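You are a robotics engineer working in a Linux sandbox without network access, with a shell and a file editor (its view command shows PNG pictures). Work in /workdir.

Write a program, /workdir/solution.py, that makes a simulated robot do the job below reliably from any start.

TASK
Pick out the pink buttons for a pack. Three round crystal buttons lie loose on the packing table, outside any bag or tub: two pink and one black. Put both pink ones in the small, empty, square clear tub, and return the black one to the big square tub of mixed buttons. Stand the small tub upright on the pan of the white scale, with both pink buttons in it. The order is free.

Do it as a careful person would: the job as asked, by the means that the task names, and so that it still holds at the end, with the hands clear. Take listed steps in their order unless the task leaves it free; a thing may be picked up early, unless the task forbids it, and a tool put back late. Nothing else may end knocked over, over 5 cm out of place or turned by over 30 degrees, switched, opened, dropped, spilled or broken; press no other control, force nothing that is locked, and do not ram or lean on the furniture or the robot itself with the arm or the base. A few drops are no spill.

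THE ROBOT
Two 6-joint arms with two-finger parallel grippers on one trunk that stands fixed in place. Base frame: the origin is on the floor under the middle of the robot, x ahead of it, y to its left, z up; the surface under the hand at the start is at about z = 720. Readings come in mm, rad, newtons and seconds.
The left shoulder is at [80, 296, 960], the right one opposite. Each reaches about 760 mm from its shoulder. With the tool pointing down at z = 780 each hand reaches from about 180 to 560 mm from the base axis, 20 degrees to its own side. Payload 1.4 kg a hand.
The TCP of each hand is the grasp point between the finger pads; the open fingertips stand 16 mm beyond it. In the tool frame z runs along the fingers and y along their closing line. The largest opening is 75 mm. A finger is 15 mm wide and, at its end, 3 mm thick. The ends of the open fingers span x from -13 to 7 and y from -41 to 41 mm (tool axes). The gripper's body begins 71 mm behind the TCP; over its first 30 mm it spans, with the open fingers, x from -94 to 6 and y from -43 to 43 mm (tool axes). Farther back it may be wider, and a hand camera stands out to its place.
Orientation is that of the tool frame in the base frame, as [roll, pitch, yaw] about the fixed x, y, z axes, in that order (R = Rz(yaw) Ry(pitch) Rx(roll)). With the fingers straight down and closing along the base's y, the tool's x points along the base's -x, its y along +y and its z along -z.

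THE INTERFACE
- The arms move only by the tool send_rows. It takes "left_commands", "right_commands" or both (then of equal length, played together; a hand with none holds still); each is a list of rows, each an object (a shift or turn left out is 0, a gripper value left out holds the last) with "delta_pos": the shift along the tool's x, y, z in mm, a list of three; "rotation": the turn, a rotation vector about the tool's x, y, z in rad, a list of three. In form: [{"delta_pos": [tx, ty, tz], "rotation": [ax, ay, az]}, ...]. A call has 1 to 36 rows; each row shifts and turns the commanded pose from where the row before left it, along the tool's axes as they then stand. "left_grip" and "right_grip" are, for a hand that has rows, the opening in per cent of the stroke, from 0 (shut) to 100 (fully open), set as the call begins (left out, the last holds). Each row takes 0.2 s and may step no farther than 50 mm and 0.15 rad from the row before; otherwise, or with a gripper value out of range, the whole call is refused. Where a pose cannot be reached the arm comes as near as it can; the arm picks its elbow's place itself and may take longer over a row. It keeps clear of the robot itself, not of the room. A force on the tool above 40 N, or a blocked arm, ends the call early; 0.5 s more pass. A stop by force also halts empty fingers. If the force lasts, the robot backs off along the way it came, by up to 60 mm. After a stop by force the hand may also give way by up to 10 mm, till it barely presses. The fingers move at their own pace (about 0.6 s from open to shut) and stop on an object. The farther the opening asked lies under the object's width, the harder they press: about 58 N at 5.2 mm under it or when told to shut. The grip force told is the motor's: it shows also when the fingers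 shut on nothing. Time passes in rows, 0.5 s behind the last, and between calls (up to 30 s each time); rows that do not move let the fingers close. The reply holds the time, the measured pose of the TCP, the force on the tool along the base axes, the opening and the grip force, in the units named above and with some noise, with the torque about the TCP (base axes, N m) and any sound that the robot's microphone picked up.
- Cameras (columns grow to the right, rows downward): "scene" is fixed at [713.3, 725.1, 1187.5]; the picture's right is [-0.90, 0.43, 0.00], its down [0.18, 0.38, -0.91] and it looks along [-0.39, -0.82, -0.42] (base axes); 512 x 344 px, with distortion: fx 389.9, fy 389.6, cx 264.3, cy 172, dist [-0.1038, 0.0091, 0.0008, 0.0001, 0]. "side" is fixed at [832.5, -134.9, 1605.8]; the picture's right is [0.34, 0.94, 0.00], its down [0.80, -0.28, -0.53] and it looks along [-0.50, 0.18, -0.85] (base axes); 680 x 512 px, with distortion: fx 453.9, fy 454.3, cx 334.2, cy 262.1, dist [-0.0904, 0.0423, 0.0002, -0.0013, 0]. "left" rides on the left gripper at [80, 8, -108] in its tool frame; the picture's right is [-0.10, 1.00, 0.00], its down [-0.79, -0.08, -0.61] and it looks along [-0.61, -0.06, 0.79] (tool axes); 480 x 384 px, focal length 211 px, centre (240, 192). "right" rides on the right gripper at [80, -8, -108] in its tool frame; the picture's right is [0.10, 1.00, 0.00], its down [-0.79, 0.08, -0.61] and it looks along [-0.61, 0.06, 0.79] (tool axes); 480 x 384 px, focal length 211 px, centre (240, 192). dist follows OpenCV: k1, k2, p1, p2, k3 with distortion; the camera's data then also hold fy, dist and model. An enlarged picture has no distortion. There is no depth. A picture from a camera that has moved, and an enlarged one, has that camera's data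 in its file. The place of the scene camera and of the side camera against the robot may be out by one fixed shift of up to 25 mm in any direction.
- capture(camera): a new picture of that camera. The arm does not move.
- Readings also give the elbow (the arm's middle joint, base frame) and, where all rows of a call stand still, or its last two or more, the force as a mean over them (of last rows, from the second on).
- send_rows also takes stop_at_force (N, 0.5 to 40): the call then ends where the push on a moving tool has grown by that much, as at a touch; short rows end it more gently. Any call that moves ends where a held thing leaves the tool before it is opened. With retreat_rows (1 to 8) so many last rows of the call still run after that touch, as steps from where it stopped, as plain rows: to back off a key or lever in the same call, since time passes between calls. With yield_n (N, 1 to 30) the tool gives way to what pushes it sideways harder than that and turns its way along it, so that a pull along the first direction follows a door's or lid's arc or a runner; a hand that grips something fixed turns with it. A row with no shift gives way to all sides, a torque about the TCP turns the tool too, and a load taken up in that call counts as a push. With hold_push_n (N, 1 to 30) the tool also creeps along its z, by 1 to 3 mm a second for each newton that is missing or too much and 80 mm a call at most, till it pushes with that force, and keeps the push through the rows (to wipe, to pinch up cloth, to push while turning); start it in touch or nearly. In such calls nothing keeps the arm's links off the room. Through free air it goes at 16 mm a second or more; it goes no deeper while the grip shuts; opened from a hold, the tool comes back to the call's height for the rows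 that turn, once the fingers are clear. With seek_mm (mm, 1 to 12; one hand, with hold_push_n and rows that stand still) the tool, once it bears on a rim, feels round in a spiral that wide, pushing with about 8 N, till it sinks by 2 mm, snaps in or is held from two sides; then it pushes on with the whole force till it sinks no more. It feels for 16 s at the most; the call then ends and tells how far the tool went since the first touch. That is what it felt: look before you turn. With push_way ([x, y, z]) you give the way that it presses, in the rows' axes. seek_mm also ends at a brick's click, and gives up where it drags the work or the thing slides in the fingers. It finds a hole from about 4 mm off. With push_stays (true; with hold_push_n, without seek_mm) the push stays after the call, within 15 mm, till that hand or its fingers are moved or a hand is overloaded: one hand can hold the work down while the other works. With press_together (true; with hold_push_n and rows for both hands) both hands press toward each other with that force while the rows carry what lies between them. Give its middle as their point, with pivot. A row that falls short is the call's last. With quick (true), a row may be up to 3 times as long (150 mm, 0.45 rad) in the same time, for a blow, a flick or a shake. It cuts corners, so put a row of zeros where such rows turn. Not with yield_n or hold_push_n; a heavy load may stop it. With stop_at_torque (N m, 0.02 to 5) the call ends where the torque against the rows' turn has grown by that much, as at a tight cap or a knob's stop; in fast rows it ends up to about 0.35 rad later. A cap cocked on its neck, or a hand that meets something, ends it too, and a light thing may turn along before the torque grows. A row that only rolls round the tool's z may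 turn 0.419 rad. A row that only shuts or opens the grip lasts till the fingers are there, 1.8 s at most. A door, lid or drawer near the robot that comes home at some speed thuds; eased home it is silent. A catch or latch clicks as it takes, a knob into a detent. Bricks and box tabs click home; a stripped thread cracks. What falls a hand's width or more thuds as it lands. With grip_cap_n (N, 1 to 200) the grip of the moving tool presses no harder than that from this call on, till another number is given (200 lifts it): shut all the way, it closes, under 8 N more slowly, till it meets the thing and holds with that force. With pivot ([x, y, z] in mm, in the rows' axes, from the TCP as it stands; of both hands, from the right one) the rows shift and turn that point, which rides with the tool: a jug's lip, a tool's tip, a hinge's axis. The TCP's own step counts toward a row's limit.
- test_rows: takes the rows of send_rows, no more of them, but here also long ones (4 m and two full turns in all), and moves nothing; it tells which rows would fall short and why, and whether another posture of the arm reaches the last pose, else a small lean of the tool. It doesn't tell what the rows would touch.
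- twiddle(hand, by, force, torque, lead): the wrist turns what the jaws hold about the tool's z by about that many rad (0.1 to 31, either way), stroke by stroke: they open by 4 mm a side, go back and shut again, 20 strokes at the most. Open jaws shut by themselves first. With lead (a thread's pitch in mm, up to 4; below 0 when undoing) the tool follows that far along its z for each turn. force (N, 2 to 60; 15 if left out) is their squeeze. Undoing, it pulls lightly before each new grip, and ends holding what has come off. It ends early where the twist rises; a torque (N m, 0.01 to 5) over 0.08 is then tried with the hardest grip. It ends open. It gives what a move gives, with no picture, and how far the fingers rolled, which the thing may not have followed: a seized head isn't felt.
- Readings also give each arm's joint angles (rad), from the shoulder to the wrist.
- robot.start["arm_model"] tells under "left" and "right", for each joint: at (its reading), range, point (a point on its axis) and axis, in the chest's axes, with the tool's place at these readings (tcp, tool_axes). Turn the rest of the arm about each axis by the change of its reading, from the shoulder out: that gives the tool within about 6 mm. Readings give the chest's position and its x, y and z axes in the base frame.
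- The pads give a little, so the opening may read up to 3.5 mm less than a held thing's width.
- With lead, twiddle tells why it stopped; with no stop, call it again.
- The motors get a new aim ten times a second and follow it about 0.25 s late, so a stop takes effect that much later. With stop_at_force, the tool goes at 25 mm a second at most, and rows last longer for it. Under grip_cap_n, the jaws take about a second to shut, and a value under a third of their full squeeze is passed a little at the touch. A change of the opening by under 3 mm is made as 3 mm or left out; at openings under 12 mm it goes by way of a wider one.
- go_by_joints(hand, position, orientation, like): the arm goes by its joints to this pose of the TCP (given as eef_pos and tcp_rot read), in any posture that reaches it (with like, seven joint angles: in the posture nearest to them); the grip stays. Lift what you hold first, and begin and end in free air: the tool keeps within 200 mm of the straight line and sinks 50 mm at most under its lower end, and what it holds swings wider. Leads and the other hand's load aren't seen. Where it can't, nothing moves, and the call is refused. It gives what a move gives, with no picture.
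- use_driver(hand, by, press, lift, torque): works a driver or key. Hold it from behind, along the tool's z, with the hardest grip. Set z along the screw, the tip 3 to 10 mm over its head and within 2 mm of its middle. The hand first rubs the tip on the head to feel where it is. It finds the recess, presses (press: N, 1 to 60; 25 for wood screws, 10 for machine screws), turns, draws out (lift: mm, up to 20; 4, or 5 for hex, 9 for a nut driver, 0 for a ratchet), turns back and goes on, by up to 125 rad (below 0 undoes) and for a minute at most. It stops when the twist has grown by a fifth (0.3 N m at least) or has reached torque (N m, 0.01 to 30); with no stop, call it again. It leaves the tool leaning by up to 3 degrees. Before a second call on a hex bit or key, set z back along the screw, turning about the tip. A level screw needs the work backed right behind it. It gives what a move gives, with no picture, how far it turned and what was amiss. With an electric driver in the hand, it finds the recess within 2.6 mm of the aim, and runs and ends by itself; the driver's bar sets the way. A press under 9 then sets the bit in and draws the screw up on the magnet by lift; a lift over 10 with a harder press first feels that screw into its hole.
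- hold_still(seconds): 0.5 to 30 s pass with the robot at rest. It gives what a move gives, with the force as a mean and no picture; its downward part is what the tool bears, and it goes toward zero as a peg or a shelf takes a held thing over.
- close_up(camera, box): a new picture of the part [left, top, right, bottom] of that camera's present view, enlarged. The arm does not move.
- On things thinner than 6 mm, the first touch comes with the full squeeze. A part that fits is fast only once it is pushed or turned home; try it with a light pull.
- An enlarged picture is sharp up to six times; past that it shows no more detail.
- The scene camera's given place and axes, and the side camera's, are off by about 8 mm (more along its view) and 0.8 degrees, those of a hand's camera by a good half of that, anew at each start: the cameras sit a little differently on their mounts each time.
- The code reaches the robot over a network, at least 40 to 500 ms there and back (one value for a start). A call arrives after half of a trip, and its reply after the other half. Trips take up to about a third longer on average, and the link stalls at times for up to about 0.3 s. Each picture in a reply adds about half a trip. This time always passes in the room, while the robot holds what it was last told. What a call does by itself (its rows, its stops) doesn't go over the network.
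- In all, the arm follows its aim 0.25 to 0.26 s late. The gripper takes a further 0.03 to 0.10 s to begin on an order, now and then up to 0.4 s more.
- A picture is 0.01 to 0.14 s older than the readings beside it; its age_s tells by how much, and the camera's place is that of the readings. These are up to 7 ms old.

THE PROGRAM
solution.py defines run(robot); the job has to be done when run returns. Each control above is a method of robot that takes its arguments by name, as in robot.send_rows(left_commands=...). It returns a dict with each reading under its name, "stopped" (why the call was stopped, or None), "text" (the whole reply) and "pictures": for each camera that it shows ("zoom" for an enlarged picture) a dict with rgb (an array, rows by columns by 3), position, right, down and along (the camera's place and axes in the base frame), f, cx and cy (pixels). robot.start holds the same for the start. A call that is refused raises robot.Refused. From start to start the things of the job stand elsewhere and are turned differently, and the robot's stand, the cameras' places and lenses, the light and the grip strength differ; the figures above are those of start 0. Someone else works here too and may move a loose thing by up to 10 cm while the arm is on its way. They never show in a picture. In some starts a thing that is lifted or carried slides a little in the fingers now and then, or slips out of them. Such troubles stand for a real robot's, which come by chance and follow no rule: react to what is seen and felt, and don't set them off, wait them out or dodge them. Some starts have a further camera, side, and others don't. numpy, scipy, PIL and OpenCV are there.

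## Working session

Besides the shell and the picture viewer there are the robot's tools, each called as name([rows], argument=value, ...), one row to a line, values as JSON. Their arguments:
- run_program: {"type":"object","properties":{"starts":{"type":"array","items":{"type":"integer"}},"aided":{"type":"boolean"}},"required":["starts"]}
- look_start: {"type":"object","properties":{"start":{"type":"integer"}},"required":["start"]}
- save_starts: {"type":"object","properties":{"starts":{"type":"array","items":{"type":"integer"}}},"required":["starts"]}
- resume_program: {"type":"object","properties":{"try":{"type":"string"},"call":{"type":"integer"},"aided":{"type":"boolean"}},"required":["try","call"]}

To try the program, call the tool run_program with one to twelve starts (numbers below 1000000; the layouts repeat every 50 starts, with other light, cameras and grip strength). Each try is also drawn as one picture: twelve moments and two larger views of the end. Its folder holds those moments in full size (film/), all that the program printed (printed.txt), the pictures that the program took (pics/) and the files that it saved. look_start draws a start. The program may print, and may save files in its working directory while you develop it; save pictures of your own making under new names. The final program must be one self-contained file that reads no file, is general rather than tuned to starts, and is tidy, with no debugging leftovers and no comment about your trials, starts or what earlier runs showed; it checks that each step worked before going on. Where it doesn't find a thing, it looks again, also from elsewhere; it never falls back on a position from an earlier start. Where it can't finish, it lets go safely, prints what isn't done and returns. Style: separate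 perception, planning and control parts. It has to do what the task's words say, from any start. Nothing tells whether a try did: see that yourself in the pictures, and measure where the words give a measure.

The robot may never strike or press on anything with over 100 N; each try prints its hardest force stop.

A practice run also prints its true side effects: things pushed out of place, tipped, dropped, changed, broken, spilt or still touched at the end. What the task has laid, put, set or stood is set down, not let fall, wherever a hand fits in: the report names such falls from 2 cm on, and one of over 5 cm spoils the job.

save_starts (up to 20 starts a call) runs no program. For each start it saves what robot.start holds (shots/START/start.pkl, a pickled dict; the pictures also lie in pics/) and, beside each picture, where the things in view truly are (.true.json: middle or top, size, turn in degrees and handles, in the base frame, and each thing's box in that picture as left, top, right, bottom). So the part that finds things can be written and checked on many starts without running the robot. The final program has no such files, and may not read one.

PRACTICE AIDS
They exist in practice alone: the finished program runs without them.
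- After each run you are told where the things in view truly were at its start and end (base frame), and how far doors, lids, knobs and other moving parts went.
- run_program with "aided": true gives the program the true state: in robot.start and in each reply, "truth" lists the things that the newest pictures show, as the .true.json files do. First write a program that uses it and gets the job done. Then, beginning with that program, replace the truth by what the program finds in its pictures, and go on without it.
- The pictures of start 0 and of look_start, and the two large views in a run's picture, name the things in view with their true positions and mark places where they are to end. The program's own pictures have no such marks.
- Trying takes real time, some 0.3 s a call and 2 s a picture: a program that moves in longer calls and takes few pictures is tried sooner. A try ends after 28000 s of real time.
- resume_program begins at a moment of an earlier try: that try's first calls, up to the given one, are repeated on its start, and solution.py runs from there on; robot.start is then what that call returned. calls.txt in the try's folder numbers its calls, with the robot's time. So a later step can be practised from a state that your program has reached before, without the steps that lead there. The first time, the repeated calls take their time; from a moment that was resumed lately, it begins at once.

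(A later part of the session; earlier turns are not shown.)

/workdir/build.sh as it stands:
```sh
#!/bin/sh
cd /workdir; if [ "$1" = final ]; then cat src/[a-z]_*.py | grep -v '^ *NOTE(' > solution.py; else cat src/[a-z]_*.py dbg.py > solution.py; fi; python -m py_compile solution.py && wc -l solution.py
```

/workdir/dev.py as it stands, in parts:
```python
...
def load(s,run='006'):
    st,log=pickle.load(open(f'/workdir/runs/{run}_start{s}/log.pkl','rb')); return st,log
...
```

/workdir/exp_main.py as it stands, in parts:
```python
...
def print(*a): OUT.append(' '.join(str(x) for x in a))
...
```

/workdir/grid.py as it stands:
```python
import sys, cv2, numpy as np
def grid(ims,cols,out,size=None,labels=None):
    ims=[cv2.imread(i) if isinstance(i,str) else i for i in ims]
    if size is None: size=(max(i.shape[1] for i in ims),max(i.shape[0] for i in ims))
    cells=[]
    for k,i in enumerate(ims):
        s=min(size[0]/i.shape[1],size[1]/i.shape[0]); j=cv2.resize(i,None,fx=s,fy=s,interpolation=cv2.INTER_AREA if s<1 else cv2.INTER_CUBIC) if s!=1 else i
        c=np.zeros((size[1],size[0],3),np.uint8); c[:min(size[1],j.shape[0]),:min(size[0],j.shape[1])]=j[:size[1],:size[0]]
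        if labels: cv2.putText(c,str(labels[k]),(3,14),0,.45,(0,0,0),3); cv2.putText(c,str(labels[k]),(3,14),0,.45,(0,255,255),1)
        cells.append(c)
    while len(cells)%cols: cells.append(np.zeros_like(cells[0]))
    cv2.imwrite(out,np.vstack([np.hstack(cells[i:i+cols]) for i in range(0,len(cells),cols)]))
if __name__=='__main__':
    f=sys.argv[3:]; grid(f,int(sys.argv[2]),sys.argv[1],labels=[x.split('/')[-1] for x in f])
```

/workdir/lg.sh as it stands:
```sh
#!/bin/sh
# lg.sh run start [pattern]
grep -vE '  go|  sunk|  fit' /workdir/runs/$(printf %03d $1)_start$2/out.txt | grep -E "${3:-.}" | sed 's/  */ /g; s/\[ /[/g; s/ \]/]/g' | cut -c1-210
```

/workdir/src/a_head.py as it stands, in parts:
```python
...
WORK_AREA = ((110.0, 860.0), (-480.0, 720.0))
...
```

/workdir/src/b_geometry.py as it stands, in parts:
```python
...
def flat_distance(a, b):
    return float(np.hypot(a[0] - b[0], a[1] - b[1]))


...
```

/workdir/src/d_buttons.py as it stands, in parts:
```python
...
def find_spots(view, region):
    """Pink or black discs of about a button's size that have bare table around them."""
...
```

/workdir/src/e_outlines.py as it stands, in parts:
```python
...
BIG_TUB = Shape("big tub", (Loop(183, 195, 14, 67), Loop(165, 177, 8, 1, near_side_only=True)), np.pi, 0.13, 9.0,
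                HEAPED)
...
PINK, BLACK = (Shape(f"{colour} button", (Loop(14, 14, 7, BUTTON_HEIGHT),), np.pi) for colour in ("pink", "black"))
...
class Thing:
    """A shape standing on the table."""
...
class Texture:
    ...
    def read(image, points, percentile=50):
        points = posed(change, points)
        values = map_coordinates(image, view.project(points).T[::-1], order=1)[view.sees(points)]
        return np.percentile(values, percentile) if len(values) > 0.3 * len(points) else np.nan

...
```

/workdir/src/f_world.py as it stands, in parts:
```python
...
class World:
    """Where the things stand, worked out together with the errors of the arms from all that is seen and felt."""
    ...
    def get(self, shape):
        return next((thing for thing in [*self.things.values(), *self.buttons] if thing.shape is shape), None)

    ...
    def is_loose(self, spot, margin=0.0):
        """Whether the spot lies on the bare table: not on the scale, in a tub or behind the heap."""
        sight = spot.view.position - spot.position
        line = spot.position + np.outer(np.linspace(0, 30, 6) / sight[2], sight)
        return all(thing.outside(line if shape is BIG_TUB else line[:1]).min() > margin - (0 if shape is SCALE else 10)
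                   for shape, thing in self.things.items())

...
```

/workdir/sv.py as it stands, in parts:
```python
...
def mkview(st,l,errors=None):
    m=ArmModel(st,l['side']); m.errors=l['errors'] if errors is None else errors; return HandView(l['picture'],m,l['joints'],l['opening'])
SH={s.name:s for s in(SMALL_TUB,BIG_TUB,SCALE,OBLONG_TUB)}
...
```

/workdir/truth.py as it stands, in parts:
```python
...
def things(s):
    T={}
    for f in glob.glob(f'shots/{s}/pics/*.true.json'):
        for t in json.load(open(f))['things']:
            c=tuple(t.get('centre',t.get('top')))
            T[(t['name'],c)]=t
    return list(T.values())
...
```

```bash
cd /workdir; for s in 215 217 225 230 234 239 200 202 221 228; do echo "== $s"; ./lg.sh 42 $s 'set_down|SETBACK|ok=False|TEXT' | cut -c1-110; done; ./lg.sh 42 202 | sed -n 3,22p
```

```text
== 215
[92] set_down corner=[1.3 36.4 11.9] opening=12.90
[142] set_down corner=[16.5 0.2 6.7] opening=12.90
[189] set_down corner=[-9.7 0.6 5.3] opening=12.90
== 217
[92] set_down corner=[-34.5 1.3 16.9] opening=13.00
[100] sight view=20 thing=big tub ok=False at=[551.9 104.6 720.] moved=[0. 0. 0.] turned=0.00
[159] set_down corner=[-0.6 14.3 6.4] opening=13.00
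[206] set_down corner=[-28.1 0.1 6.2] opening=13.00
== 225
[110] set_down corner=[-36.3 0.5 15.3] opening=12.60
[172] set_down corner=[-15.1 -0.3 7.4] opening=12.60
[235] set_down corner=[-0.8 28.6 5.3] opening=13.00
== 230
[85] set_down corner=[-0.3 -36.1 15.3] opening=13.00
[136] set_down corner=[-16.6 0. 12.2] opening=12.70
[183] set_down corner=[0.7 27.7 6.5] opening=12.70
== 234
[90] set_down corner=[37.4 34.3 12.9] opening=13.20
[157] set_down corner=[-13.1 0.2 10.3] opening=13.20
[205] set_down corner=[12.3 27.5 5.6] opening=13.20
== 239
[55] sight view=16 thing=black button ok=False at=[570.2 352.9 720.] moved=[0. 0. 0.] turned=0.00
[151] set_down corner=[1.5 37.9 9.6] opening=12.80
[214] set_down corner=[-1.4 1.1 7.7] opening=13.30
[264] set_down corner=[-14.7 -15.7 3.4] opening=13.40
== 200
[94] set_down corner=[37.8 -34.2 11.3] opening=12.70
[142] set_down corner=[-16.6 -1.2 5.9] opening=13.00
[191] set_down corner=[15.5 0.2 6.4] opening=13.00
== 202
[86] set_down corner=[-35.8 33.9 14.4] opening=12.70
[134] set_down corner=[0.5 4.6 6.1] opening=13.50
[182] set_down corner=[1.2 28.7 5.4] opening=12.90
== 221
[91] set_down corner=[0.5 35.3 14.7] opening=12.60
[144] set_down corner=[-14.7 -1.1 7.1] opening=13.10
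[192] set_down corner=[17.8 13.6 7.1] opening=12.70
== 228
[86] set_down corner=[-36.4 35.2 12.8] opening=13.00
[135] set_down corner=[-1.8 16.4 6.9] opening=12.80
[185] set_down corner=[13.1 -15.9 5.5] opening=13.00
[50] survey 0scale=[498. -182. 0. 5.] 1small tub=[256. 133. 33. 6.] 2big tub=[599. 67. 3. 6.] 3pink button=[389. -29. 0. 8.] 4pink button=[374. 343. 0. 4.] 5black button=[554. 345. 0. 3.]
[51] grip side=l asked=[28.] width=27.60 force=[-1.2 -0.5 -1.] at=[234.5 422.7 986.1]
[55] sight view=16 thing=black button ok=True at=[553.1 343.8 720.] moved=[-0.5 -1.6 0.] turned=0.00
[57] sight view=17 thing=black button ok=True at=[553.6 343.5 720.] moved=[0.5 -0.3 0.] turned=0.00
[71] eased missed=18.29 force=[-6.4 -0.6 1.] at=[553.9 344.6 741.4]
[71] lower touched=True off=[1.4 1.2 22.6 -0. -0. -0.1]
[72] straddle view=18 corner=[-4.4 0.7 4.6] floor=724.58 ahead=2.31 aside=1.27 window=[-0.3 12.] size=0.96 score=0.89 angles=[-0. -0. -0.1] tilt=7.96
[73] grip side=l asked=[0.] width=12.70 force=[0.4 0.6 1.1] at=[555.8 346.3 741.6]
[79] sight view=19 thing=big tub ok=True at=[599. 65.8 720.] moved=[1.1 -0.2 0.] turned=0.07
[85] lower touched=False off=[-1.2 -0.1 -1. -0.1 -0.1 0.]
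[86] set_down corner=[-35.8 33.9 14.4] opening=12.70
[87] grip side=l asked=[24.] width=23.60 force=[6.8 -2.7 1.7] at=[564.3 96.7 750.6]
[87] grip side=l asked=[24.] width=23.60 force=[6.8 -2.7 1.7] at=[564.3 96.7 750.6]
[92] sight view=20 thing=big tub ok=True at=[598.2 65.8 720.] moved=[-0.8 0. 0.] turned=-0.05
[93] grip side=l asked=[28.] width=27.70 force=[5.7 -1.9 0.3] at=[519.4 103.8 940.4]
[96] sight view=21 thing=pink button ok=True at=[388.3 -29.5 720.] moved=[-0.3 -0.2 0.] turned=0.00
[98] sight view=22 thing=pink button ok=True at=[388. -29.5 720.] moved=[-0.3 -0. 0.] turned=0.00
[112] eased missed=16.18 force=[-0.3 0.1 2.5] at=[385.8 -27.2 740.6]
[112] lower touched=True off=[-1.5 1.5 21.8 -0.1 -0.6 0.1]
[113] straddle view=23 corner=[-5.7 5.8 3.8] floor=723.80 ahead=4.42 aside=-1.13 window=[-0.3 12.] size=0.98 score=0.91 angles=[-0.1 -0.6 0.1] tilt=7.41
```

```bash
cd /workdir; grep -E '^\[(8[3-9]|9[0-2])\]' runs/042_start202/out.txt | sed 's/  */ /g' | cut -c1-200; sed -n 84,93p runs/042_start202/calls.txt; cp solution.py /tmp/dbg_build.py; cat > solution.py <<'E'
def run(robot):
    def btn(r):
        return [(*map(int,t['centre']),int(t['yaw']),int(t['tilt'])) for t in r.get('truth') or [] if t['name']=='crystal button' and t['centre'][0]>480 and -60<t['centre'][1]<200]
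    for k in range(3): print(btn(robot.capture(camera='left')))
E
```

```text
[83] sunk sunk=7.94 missed=0.00 limit=18.08 force=[11.6 -5.4 -1.6] at=[560.3 98.8 763.2]
[83] go side=l n=1 to=[563.2 97.6 759.7 -23.5 15. 0. ] d=4.65 miss_before=[-2.9 1.1 -4.4 0.3 -0.9 -0.1]
[84] sunk sunk=2.08 missed=0.00 limit=18.08 force=[-2.8 1.7 0.6] at=[563.2 97.3 761.1]
[84] go side=l n=1 to=[563.2 97.6 757.6 -23.5 15. 0. ] d=3.51 miss_before=[ 0. -0.3 1.4 -0.1 0.1 0.1]
[85] sunk sunk=6.80 missed=1.42 limit=18.08 force=[ 3.8 -1.8 1.6] at=[562. 97.5 754.3]
[85] lower touched=False off=[-1.2 -0.1 -1. -0.1 -0.1 0. ]
[86] set_down corner=[-35.8 33.9 14.4] opening=12.70
[87] grip side=l asked=[24.] width=23.60 force=[ 6.8 -2.7 1.7] at=[564.3 96.7 750.6]
[87] grip side=l asked=[24.] width=23.60 force=[ 6.8 -2.7 1.7] at=[564.3 96.7 750.6]
[87] go side=l n=1 to=[561.8 97.8 790.6 -23.6 15.5 -0.1] d=40.10 miss_before=[ 1.1 -1. -7. -0.1 0.5 -0.1]
[88] go side=l n=1 to=[551.8 102.3 830. -23.6 15.5 -0.1] d=47.28 miss_before=[-2.3 0.9 -7.1 0.1 -0.5 0. ]
[89] go side=l n=1 to=[515.8 103.9 931.8 -23.5 20. 0. ] d=111.52 miss_before=[-1.4 0.3 -4.2 0.1 -0.9 0. ]
[92] sight view=20 thing=big tub ok=True at=[598.2 65.8 720. ] moved=[-0.8 0. 0. ] turned=-0.05
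84 110.8 s send_rows
85 111.6 s send_rows
86 112.3 s send_rows
87 113.5 s send_rows
88 115.1 s send_rows
89 116.3 s send_rows
90 117.7 s send_rows
91 117.8 s close_up
92 117.9 s close_up
93 126.5 s send_rows
```

resume_program(try="042_start202", call=89, aided=true)

```text
start 202: the program ran to its end; ended at 117 s after 3 calls; force stops 0; side effects: none; picture: runs/043_start202/film.png
truly, at the start (base frame, mm): crystal button middle [390.0, 339.0, 723.0], turned -144.0 degrees; small tub middle [273.0, 132.0, 745.0], turned -147.0 degrees; crystal button middle [403.0, -29.0, 723.0], turned 7.0 degrees; button scale pan top [528.0, -180.0, 738.0], turned -90.0 degrees; crystal button middle [567.0, 340.0, 723.0], turned 36.0 degrees; square tub middle [613.0, 64.0, 754.0], turned -178.0 degrees; button scale tare button middle [424.0, -235.0, 739.0], slid to -0.0 (shut 0.0, open 2.0); button scale middle [510.0, -180.0, 729.0], turned -90.0 degrees; lilac crystal button middle [603.0, 287.0, 723.0], turned -6.0 degrees; lilac crystal button middle [614.0, 261.0, 723.0], turned 26.0 degrees; lilac crystal button middle [616.0, 280.0, 723.0], turned 4.0 degrees; lilac crystal button middle [617.0, 296.0, 723.0], turned -76.0 degrees; lilac crystal button middle [628.0, 268.0, 723.0], turned 86.0 degrees; lilac crystal button middle [534.0, 474.0, 729.0], turned 42.0 degrees; small zip bag middle [634.0, 287.0, 724.0], its own corners [[582.0, 296.0, 725.0], [606.0, 242.0, 725.0], [687.0, 277.0, 722.0], [662.0, 332.0, 721.0]], 100% lying open; lilac crystal button middle [631.0, 301.0, 723.0], turned -36.0 degrees
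truly, at the end (base frame, mm): crystal button middle [390.0, 339.0, 723.0], turned -144.0 degrees; small tub middle [273.0, 132.0, 745.0], turned -147.0 degrees; crystal button middle [403.0, -29.0, 723.0], turned 7.0 degrees; button scale pan top [528.0, -180.0, 738.0], turned -90.0 degrees; crystal button middle [533.0, 120.0, 739.0], turned 1.0 degrees; square tub middle [613.0, 64.0, 754.0], turned -178.0 degrees; lilac crystal button middle [614.0, 261.0, 723.0], turned 26.0 degrees; lilac crystal button middle [628.0, 268.0, 723.0], turned 86.0 degrees; lilac crystal button middle [616.0, 280.0, 723.0], turned 4.0 degrees; lilac crystal button middle [603.0, 287.0, 723.0], turned -6.0 degrees; lilac crystal button middle [646.0, 275.0, 723.0], turned -28.0 degrees; small zip bag middle [634.0, 287.0, 724.0], its own corners [[582.0, 296.0, 725.0], [606.0, 242.0, 725.0], [687.0, 277.0, 722.0], [662.0, 332.0, 721.0]], 100% lying open; lilac crystal button middle [636.0, 287.0, 723.0], turned -86.0 degrees; lilac crystal button middle [617.0, 296.0, 723.0], turned -76.0 degrees; lilac crystal button middle [631.0, 301.0, 723.0], turned -36.0 degrees; button scale middle [510.0, -180.0, 729.0], turned -90.0 degrees
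truly, parts that move: button scale tare button slides from 0 (shut) to 2 (open) mm: -0 at the start, -0 to -0 on the way, -0 at the end
[(533, 120, 739, 2, 162)]
[(533, 120, 739, 1, 162)]
[(533, 120, 739, 1, 162)]
```

resume_program(try="042_start202", call=87, aided=true)

```text
start 202: the program ran to its end; ended at 114 s after 3 calls; force stops 0; side effects: none; picture: runs/044_start202/film.png
truly, at the start (base frame, mm): crystal button middle [390.0, 339.0, 723.0], turned -144.0 degrees; small tub middle [273.0, 132.0, 745.0], turned -147.0 degrees; crystal button middle [403.0, -29.0, 723.0], turned 7.0 degrees; button scale pan top [528.0, -180.0, 738.0], turned -90.0 degrees; crystal button middle [567.0, 340.0, 723.0], turned 36.0 degrees; square tub middle [613.0, 64.0, 754.0], turned -178.0 degrees; button scale tare button middle [424.0, -235.0, 739.0], slid to -0.0 (shut 0.0, open 2.0); button scale middle [510.0, -180.0, 729.0], turned -90.0 degrees; lilac crystal button middle [603.0, 287.0, 723.0], turned -6.0 degrees; lilac crystal button middle [614.0, 261.0, 723.0], turned 26.0 degrees; lilac crystal button middle [616.0, 280.0, 723.0], turned 4.0 degrees; lilac crystal button middle [617.0, 296.0, 723.0], turned -76.0 degrees; lilac crystal button middle [628.0, 268.0, 723.0], turned 86.0 degrees; lilac crystal button middle [534.0, 474.0, 729.0], turned 42.0 degrees; small zip bag middle [634.0, 287.0, 724.0], its own corners [[582.0, 296.0, 725.0], [606.0, 242.0, 725.0], [687.0, 277.0, 722.0], [662.0, 332.0, 721.0]], 100% lying open; lilac crystal button middle [631.0, 301.0, 723.0], turned -36.0 degrees
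truly, at the end (base frame, mm): crystal button middle [390.0, 339.0, 723.0], turned -144.0 degrees; small tub middle [273.0, 132.0, 745.0], turned -147.0 degrees; crystal button middle [403.0, -29.0, 723.0], turned 7.0 degrees; button scale pan top [528.0, -180.0, 738.0], turned -90.0 degrees; crystal button middle [533.0, 120.0, 739.0], turned 1.0 degrees; square tub middle [613.0, 64.0, 754.0], turned -178.0 degrees; lilac crystal button middle [614.0, 261.0, 723.0], turned 26.0 degrees; lilac crystal button middle [628.0, 268.0, 723.0], turned 86.0 degrees; lilac crystal button middle [616.0, 280.0, 723.0], turned 4.0 degrees; lilac crystal button middle [646.0, 275.0, 723.0], turned -28.0 degrees; lilac crystal button middle [603.0, 287.0, 723.0], turned -6.0 degrees; small zip bag middle [634.0, 287.0, 724.0], its own corners [[582.0, 296.0, 725.0], [606.0, 242.0, 725.0], [687.0, 277.0, 722.0], [662.0, 332.0, 721.0]], 100% lying open; lilac crystal button middle [636.0, 287.0, 723.0], turned -86.0 degrees; lilac crystal button middle [617.0, 296.0, 723.0], turned -76.0 degrees; lilac crystal button middle [631.0, 301.0, 723.0], turned -36.0 degrees; button scale middle [510.0, -180.0, 729.0], turned -90.0 degrees
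truly, parts that move: button scale tare button slides from 0 (shut) to 2 (open) mm: -0 at the start, -0 to -0 on the way, -0 at the end
[(533, 121, 739, 1, 161)]
[(533, 120, 739, 1, 161)]
[(533, 120, 739, 1, 162)]
```

resume_program(try="042_start202", call=86, aided=true)

```text
start 202: the program ran to its end; ended at 113 s after 3 calls; force stops 0; side effects: stock black is still touched; picture: runs/045_start202/film.png
truly, at the start (base frame, mm): crystal button middle [390.0, 339.0, 723.0], turned -144.0 degrees; small tub middle [273.0, 132.0, 745.0], turned -147.0 degrees; crystal button middle [403.0, -29.0, 723.0], turned 7.0 degrees; button scale pan top [528.0, -180.0, 738.0], turned -90.0 degrees; crystal button middle [567.0, 340.0, 723.0], turned 36.0 degrees; square tub middle [613.0, 64.0, 754.0], turned -178.0 degrees; button scale tare button middle [424.0, -235.0, 739.0], slid to -0.0 (shut 0.0, open 2.0); button scale middle [510.0, -180.0, 729.0], turned -90.0 degrees; lilac crystal button middle [603.0, 287.0, 723.0], turned -6.0 degrees; lilac crystal button middle [614.0, 261.0, 723.0], turned 26.0 degrees; lilac crystal button middle [616.0, 280.0, 723.0], turned 4.0 degrees; lilac crystal button middle [617.0, 296.0, 723.0], turned -76.0 degrees; lilac crystal button middle [628.0, 268.0, 723.0], turned 86.0 degrees; lilac crystal button middle [534.0, 474.0, 729.0], turned 42.0 degrees; small zip bag middle [634.0, 287.0, 724.0], its own corners [[582.0, 296.0, 725.0], [606.0, 242.0, 725.0], [687.0, 277.0, 722.0], [662.0, 332.0, 721.0]], 100% lying open; lilac crystal button middle [631.0, 301.0, 723.0], turned -36.0 degrees
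truly, at the end (base frame, mm): crystal button middle [390.0, 339.0, 723.0], turned -144.0 degrees; small tub middle [273.0, 132.0, 745.0], turned -147.0 degrees; crystal button middle [403.0, -29.0, 723.0], turned 7.0 degrees; button scale pan top [528.0, -180.0, 738.0], turned -90.0 degrees; crystal button middle [575.0, 98.0, 733.0], turned 8.0 degrees; square tub middle [613.0, 64.0, 754.0], turned -178.0 degrees; lilac crystal button middle [614.0, 261.0, 723.0], turned 26.0 degrees; lilac crystal button middle [628.0, 268.0, 723.0], turned 86.0 degrees; lilac crystal button middle [616.0, 280.0, 723.0], turned 4.0 degrees; lilac crystal button middle [646.0, 275.0, 723.0], turned -28.0 degrees; lilac crystal button middle [603.0, 287.0, 723.0], turned -6.0 degrees; small zip bag middle [634.0, 287.0, 724.0], its own corners [[582.0, 296.0, 725.0], [606.0, 242.0, 725.0], [687.0, 277.0, 722.0], [662.0, 332.0, 721.0]], 100% lying open; lilac crystal button middle [636.0, 287.0, 723.0], turned -86.0 degrees; lilac crystal button middle [617.0, 296.0, 723.0], turned -76.0 degrees; lilac crystal button middle [631.0, 301.0, 723.0], turned -36.0 degrees; button scale middle [510.0, -180.0, 729.0], turned -90.0 degrees
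truly, parts that move: button scale tare button slides from 0 (shut) to 2 (open) mm: -0 at the start, -0 to -0 on the way, -0 at the end
[(575, 98, 733, 8, 7)]
[(575, 98, 733, 8, 7)]
[(575, 98, 733, 8, 7)]
```

```bash
cd /workdir; cat > solution.py <<'E'
import numpy as np
from scipy.spatial.transform import Rotation as R
def run(robot):
    st={'r':robot.start}
    def go(d,n=1,**k):
        ax=R.from_euler('xyz',st['r']['left_tcp_rot']).as_matrix()
        st['r']=robot.send_rows(left_commands=[{'delta_pos':(ax.T@np.array(d,float)/n).tolist()}]*n,**k)
    def say(tag):
        r=st['r']; print(tag,r['left_eef_pos'],r['left_force'],[(*map(int,t['centre']),int(t['yaw']),int(t['tilt'])) for t in robot.capture(camera='left').get('truth') or [] if t['name']=='crystal button' and t['centre'][0]>480 and -60<t['centre'][1]<200])
    say('pressed'); go([0,0,9]); say('eased'); go([0,0,0],2,left_grip=32,grip_cap_n=20); say('open'); go([0,0,40],4); say('up')
E
```

```text
(no output)
```

resume_program(try="042_start202", call=86, aided=true)

```text
start 202: the program ran to its end; ended at 116 s after 7 calls; force stops 0; side effects: none; picture: runs/046_start202/film.png
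truly, at the start (base frame, mm): crystal button middle [390.0, 339.0, 723.0], turned -144.0 degrees; small tub middle [273.0, 132.0, 745.0], turned -147.0 degrees; crystal button middle [403.0, -29.0, 723.0], turned 7.0 degrees; button scale pan top [528.0, -180.0, 738.0], turned -90.0 degrees; crystal button middle [567.0, 340.0, 723.0], turned 36.0 degrees; square tub middle [613.0, 64.0, 754.0], turned -178.0 degrees; button scale tare button middle [424.0, -235.0, 739.0], slid to -0.0 (shut 0.0, open 2.0); button scale middle [510.0, -180.0, 729.0], turned -90.0 degrees; lilac crystal button middle [603.0, 287.0, 723.0], turned -6.0 degrees; lilac crystal button middle [614.0, 261.0, 723.0], turned 26.0 degrees; lilac crystal button middle [616.0, 280.0, 723.0], turned 4.0 degrees; lilac crystal button middle [617.0, 296.0, 723.0], turned -76.0 degrees; lilac crystal button middle [628.0, 268.0, 723.0], turned 86.0 degrees; lilac crystal button middle [534.0, 474.0, 729.0], turned 42.0 degrees; small zip bag middle [634.0, 287.0, 724.0], its own corners [[582.0, 296.0, 725.0], [606.0, 242.0, 725.0], [687.0, 277.0, 722.0], [662.0, 332.0, 721.0]], 100% lying open; lilac crystal button middle [631.0, 301.0, 723.0], turned -36.0 degrees
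truly, at the end (base frame, mm): crystal button middle [390.0, 339.0, 723.0], turned -144.0 degrees; small tub middle [273.0, 132.0, 745.0], turned -147.0 degrees; crystal button middle [403.0, -29.0, 723.0], turned 7.0 degrees; button scale pan top [528.0, -180.0, 738.0], turned -90.0 degrees; crystal button middle [557.0, 110.0, 746.0], turned -97.0 degrees; square tub middle [613.0, 64.0, 754.0], turned -178.0 degrees; lilac crystal button middle [614.0, 261.0, 723.0], turned 26.0 degrees; lilac crystal button middle [628.0, 268.0, 723.0], turned 86.0 degrees; lilac crystal button middle [616.0, 280.0, 723.0], turned 4.0 degrees; lilac crystal button middle [603.0, 287.0, 723.0], turned -6.0 degrees; lilac crystal button middle [646.0, 275.0, 723.0], turned -28.0 degrees; small zip bag middle [634.0, 287.0, 724.0], its own corners [[582.0, 296.0, 725.0], [606.0, 242.0, 725.0], [687.0, 277.0, 722.0], [662.0, 332.0, 721.0]], 100% lying open; lilac crystal button middle [636.0, 287.0, 723.0], turned -86.0 degrees; lilac crystal button middle [617.0, 296.0, 723.0], turned -76.0 degrees; lilac crystal button middle [631.0, 301.0, 723.0], turned -36.0 degrees; button scale middle [510.0, -180.0, 729.0], turned -90.0 degrees
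truly, parts that move: button scale tare button slides from 0 (shut) to 2 (open) mm: -0 at the start, -0 to -0 on the way, -0 at the end
pressed [582.6, 85.2, 755.8] [10.8, -4.5, 1.5] [(575, 98, 733, 8, 7)]
eased [581.4, 85.4, 756.6] [-1.0, -0.2, 0.7] [(574, 98, 734, 8, 7)]
open [582.6, 85.2, 760.5] [-6.9, 3.2, 0.6] [(557, 109, 746, -95, 137)]
up [581.4, 85.2, 799.6] [-10.9, 4.5, -0.2] [(557, 110, 746, -97, 143)]
```

```bash
cd /workdir; cat dev.py | head -20; cat > t40.py <<'E'
# loose black spots in the view after the black button was let go
from sv import *
import glob,re
n=0
for d in sorted(glob.glob('runs/0[24]*_start*')):
    try: T=open(d+'/out.txt').read().split('\n'); st,L=pickle.load(open(d+'/views.pkl','rb'))
    except: continue
    after=False
    for l in T:
        if 'set_down' in l: after=True
        m=re.search(r'sight view=(\d+) thing=(.*) ok=(\w+)',l)
        if m and after:
            if m[2]=='big tub':
                e=L[int(m[1])]
                if 'big tub' not in e['things']: continue
                v=mkview(st,e); w=World({}); w.things={SH[k]:Thing(SH[k],p,y) for k,(p,y) in e['things'].items()}
                S=[s for s in find_spots(v,WORK_AREA) if s.shape is BLACK and w.is_loose(s)]; n+=1
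                if S: print(d,m[1],[(s.position.round(),round(flat_distance(s.position,w.things[BIG_TUB].position))) for s in S])
            after=False
print(n)
E
cp /tmp/dbg_build.py solution.py; python t40.py
```

```text
import glob, pickle, sys, numpy as np
np.set_printoptions(precision=1,suppress=True,linewidth=200)
exec(compile(''.join(open(f).read() for f in sorted(glob.glob('/workdir/src/[a-z]_*.py'))),'all','exec'))
def load(s,run='006'):
    st,log=pickle.load(open(f'/workdir/runs/{run}_start{s}/log.pkl','rb')); return st,log
def truth_of(T):
    D={(t['name'],tuple(t.get('centre',t.get('top')))):t for t in T}; return list(D.values())
def loose(T): return [at_height(t['centre'],BUTTON_Z) for t in truth_of(T) if t['name']=='crystal button' and t['foot_top_z'][1]==725]
def handview(l,pic):
    h,r=l[1],l[2]; v=View(pic); v.side=h; v.joints=np.array(r[h+'_joint angles'])[[0,1,3,4,5,6]]
    v.tcp=np.array(r[h+'_eef_pos']); v.tool=Rotation.from_euler('xyz',r[h+'_tcp_rot']).as_matrix(); v.opening=r[h+'_width']
    v.hide_gripper(v.tcp,v.tool,v.opening,.05); return v
STARTS=[57,22,1,13,4,32,26,19]
AREA=((130,800),(-430,520))

NAMES={'small tub':'small tub','big tub':'square tub','scale':'button scale'}
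def true_thing(T,shape):
    t=[t for t in T if t['name']==NAMES[shape.name]]
    return Thing(shape,at_height(t[0]['centre'],TABLE_Z),np.radians(t[0]['yaw']+(90 if shape is SCALE else 0))) if t else None
def draw(im,v,thing,col=(0,255,255)):
runs/027_start187 34 [(array([784.,  -8., 722.]), 142)]
runs/027_start222 33 [(array([675.,  92., 722.]), 111)]
runs/028_start119 32 [(array([ 535., -373.,  722.]), 309)]
runs/028_start187 30 [(array([783.,  -9., 722.]), 143)]
59
```

```bash
cd /workdir; cat > solution.py <<'E'
import numpy as np
from scipy.spatial.transform import Rotation as R
def run(robot):
    st={'r':robot.start}
    def go(d,n=1,**k):
        ax=R.from_euler('xyz',st['r']['left_tcp_rot']).as_matrix()
        st['r']=robot.send_rows(left_commands=[{'delta_pos':(ax.T@np.array(d,float)/n).tolist()}]*n,**k)
    def say(tag):
        r=st['r']; print(tag,r['left_eef_pos'],r['left_force'],[(*map(int,t['centre']),int(t['yaw']),int(t['tilt'])) for t in robot.capture(camera='left').get('truth') or [] if t['name']=='crystal button' and t['centre'][0]>480 and -60<t['centre'][1]<200])
    say('pressed'); go([0,0,9]); say('eased'); go([0,0,3]); say('eased'); go([0,0,0],2,left_grip=32,grip_cap_n=20); say('open'); go([0,0,40],4); say('up')
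E
```

```text
(no output)
```

resume_program(try="042_start202", call=86, aided=true)

```text
start 202: the program ran to its end; ended at 117 s after 9 calls; force stops 0; side effects: stock black does not stay where it was left; picture: runs/047_start202/film.png
truly, at the start (base frame, mm): crystal button middle [390.0, 339.0, 723.0], turned -144.0 degrees; small tub middle [273.0, 132.0, 745.0], turned -147.0 degrees; crystal button middle [403.0, -29.0, 723.0], turned 7.0 degrees; button scale pan top [528.0, -180.0, 738.0], turned -90.0 degrees; crystal button middle [567.0, 340.0, 723.0], turned 36.0 degrees; square tub middle [613.0, 64.0, 754.0], turned -178.0 degrees; button scale tare button middle [424.0, -235.0, 739.0], slid to -0.0 (shut 0.0, open 2.0); button scale middle [510.0, -180.0, 729.0], turned -90.0 degrees; lilac crystal button middle [603.0, 287.0, 723.0], turned -6.0 degrees; lilac crystal button middle [614.0, 261.0, 723.0], turned 26.0 degrees; lilac crystal button middle [616.0, 280.0, 723.0], turned 4.0 degrees; lilac crystal button middle [617.0, 296.0, 723.0], turned -76.0 degrees; lilac crystal button middle [628.0, 268.0, 723.0], turned 86.0 degrees; lilac crystal button middle [534.0, 474.0, 729.0], turned 42.0 degrees; small zip bag middle [634.0, 287.0, 724.0], its own corners [[582.0, 296.0, 725.0], [606.0, 242.0, 725.0], [687.0, 277.0, 722.0], [662.0, 332.0, 721.0]], 100% lying open; lilac crystal button middle [631.0, 301.0, 723.0], turned -36.0 degrees
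truly, at the end (base frame, mm): crystal button middle [390.0, 339.0, 723.0], turned -144.0 degrees; small tub middle [273.0, 132.0, 745.0], turned -147.0 degrees; crystal button middle [403.0, -29.0, 723.0], turned 7.0 degrees; button scale pan top [528.0, -180.0, 738.0], turned -90.0 degrees; crystal button middle [565.0, 94.0, 737.0], turned 0.0 degrees; square tub middle [613.0, 64.0, 754.0], turned -178.0 degrees; lilac crystal button middle [614.0, 261.0, 723.0], turned 26.0 degrees; lilac crystal button middle [628.0, 268.0, 723.0], turned 86.0 degrees; lilac crystal button middle [616.0, 280.0, 723.0], turned 4.0 degrees; lilac crystal button middle [603.0, 287.0, 723.0], turned -6.0 degrees; lilac crystal button middle [646.0, 275.0, 723.0], turned -28.0 degrees; small zip bag middle [634.0, 287.0, 724.0], its own corners [[582.0, 296.0, 725.0], [606.0, 242.0, 725.0], [687.0, 277.0, 722.0], [662.0, 332.0, 721.0]], 100% lying open; lilac crystal button middle [636.0, 287.0, 723.0], turned -86.0 degrees; lilac crystal button middle [617.0, 296.0, 723.0], turned -76.0 degrees; lilac crystal button middle [631.0, 301.0, 723.0], turned -36.0 degrees; button scale middle [510.0, -180.0, 729.0], turned -90.0 degrees
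truly, parts that move: button scale tare button slides from 0 (shut) to 2 (open) mm: -0 at the start, -0 to -0 on the way, -0 at the end
pressed [582.6, 85.2, 755.8] [10.8, -4.5, 1.5] [(575, 98, 733, 8, 7)]
eased [581.8, 85.2, 756.4] [6.6, -3.2, 0.8] [(574, 98, 734, 8, 7)]
eased [581.8, 85.7, 758.8] [10.5, -3.5, -1.4] [(574, 98, 736, 8, 7)]
open [583.2, 84.9, 764.0] [-8.0, 3.2, -0.3] [(565, 94, 738, -4, 31)]
up [584.5, 85.3, 807.4] [-13.6, 6.4, 0.8] [(565, 94, 737, 0, 22)]
```

```bash
cd /workdir; ./build.sh final; python lint.py; cp solution.py final_v1.py
```

```text
1517 solution.py
undefined set()
[]
```

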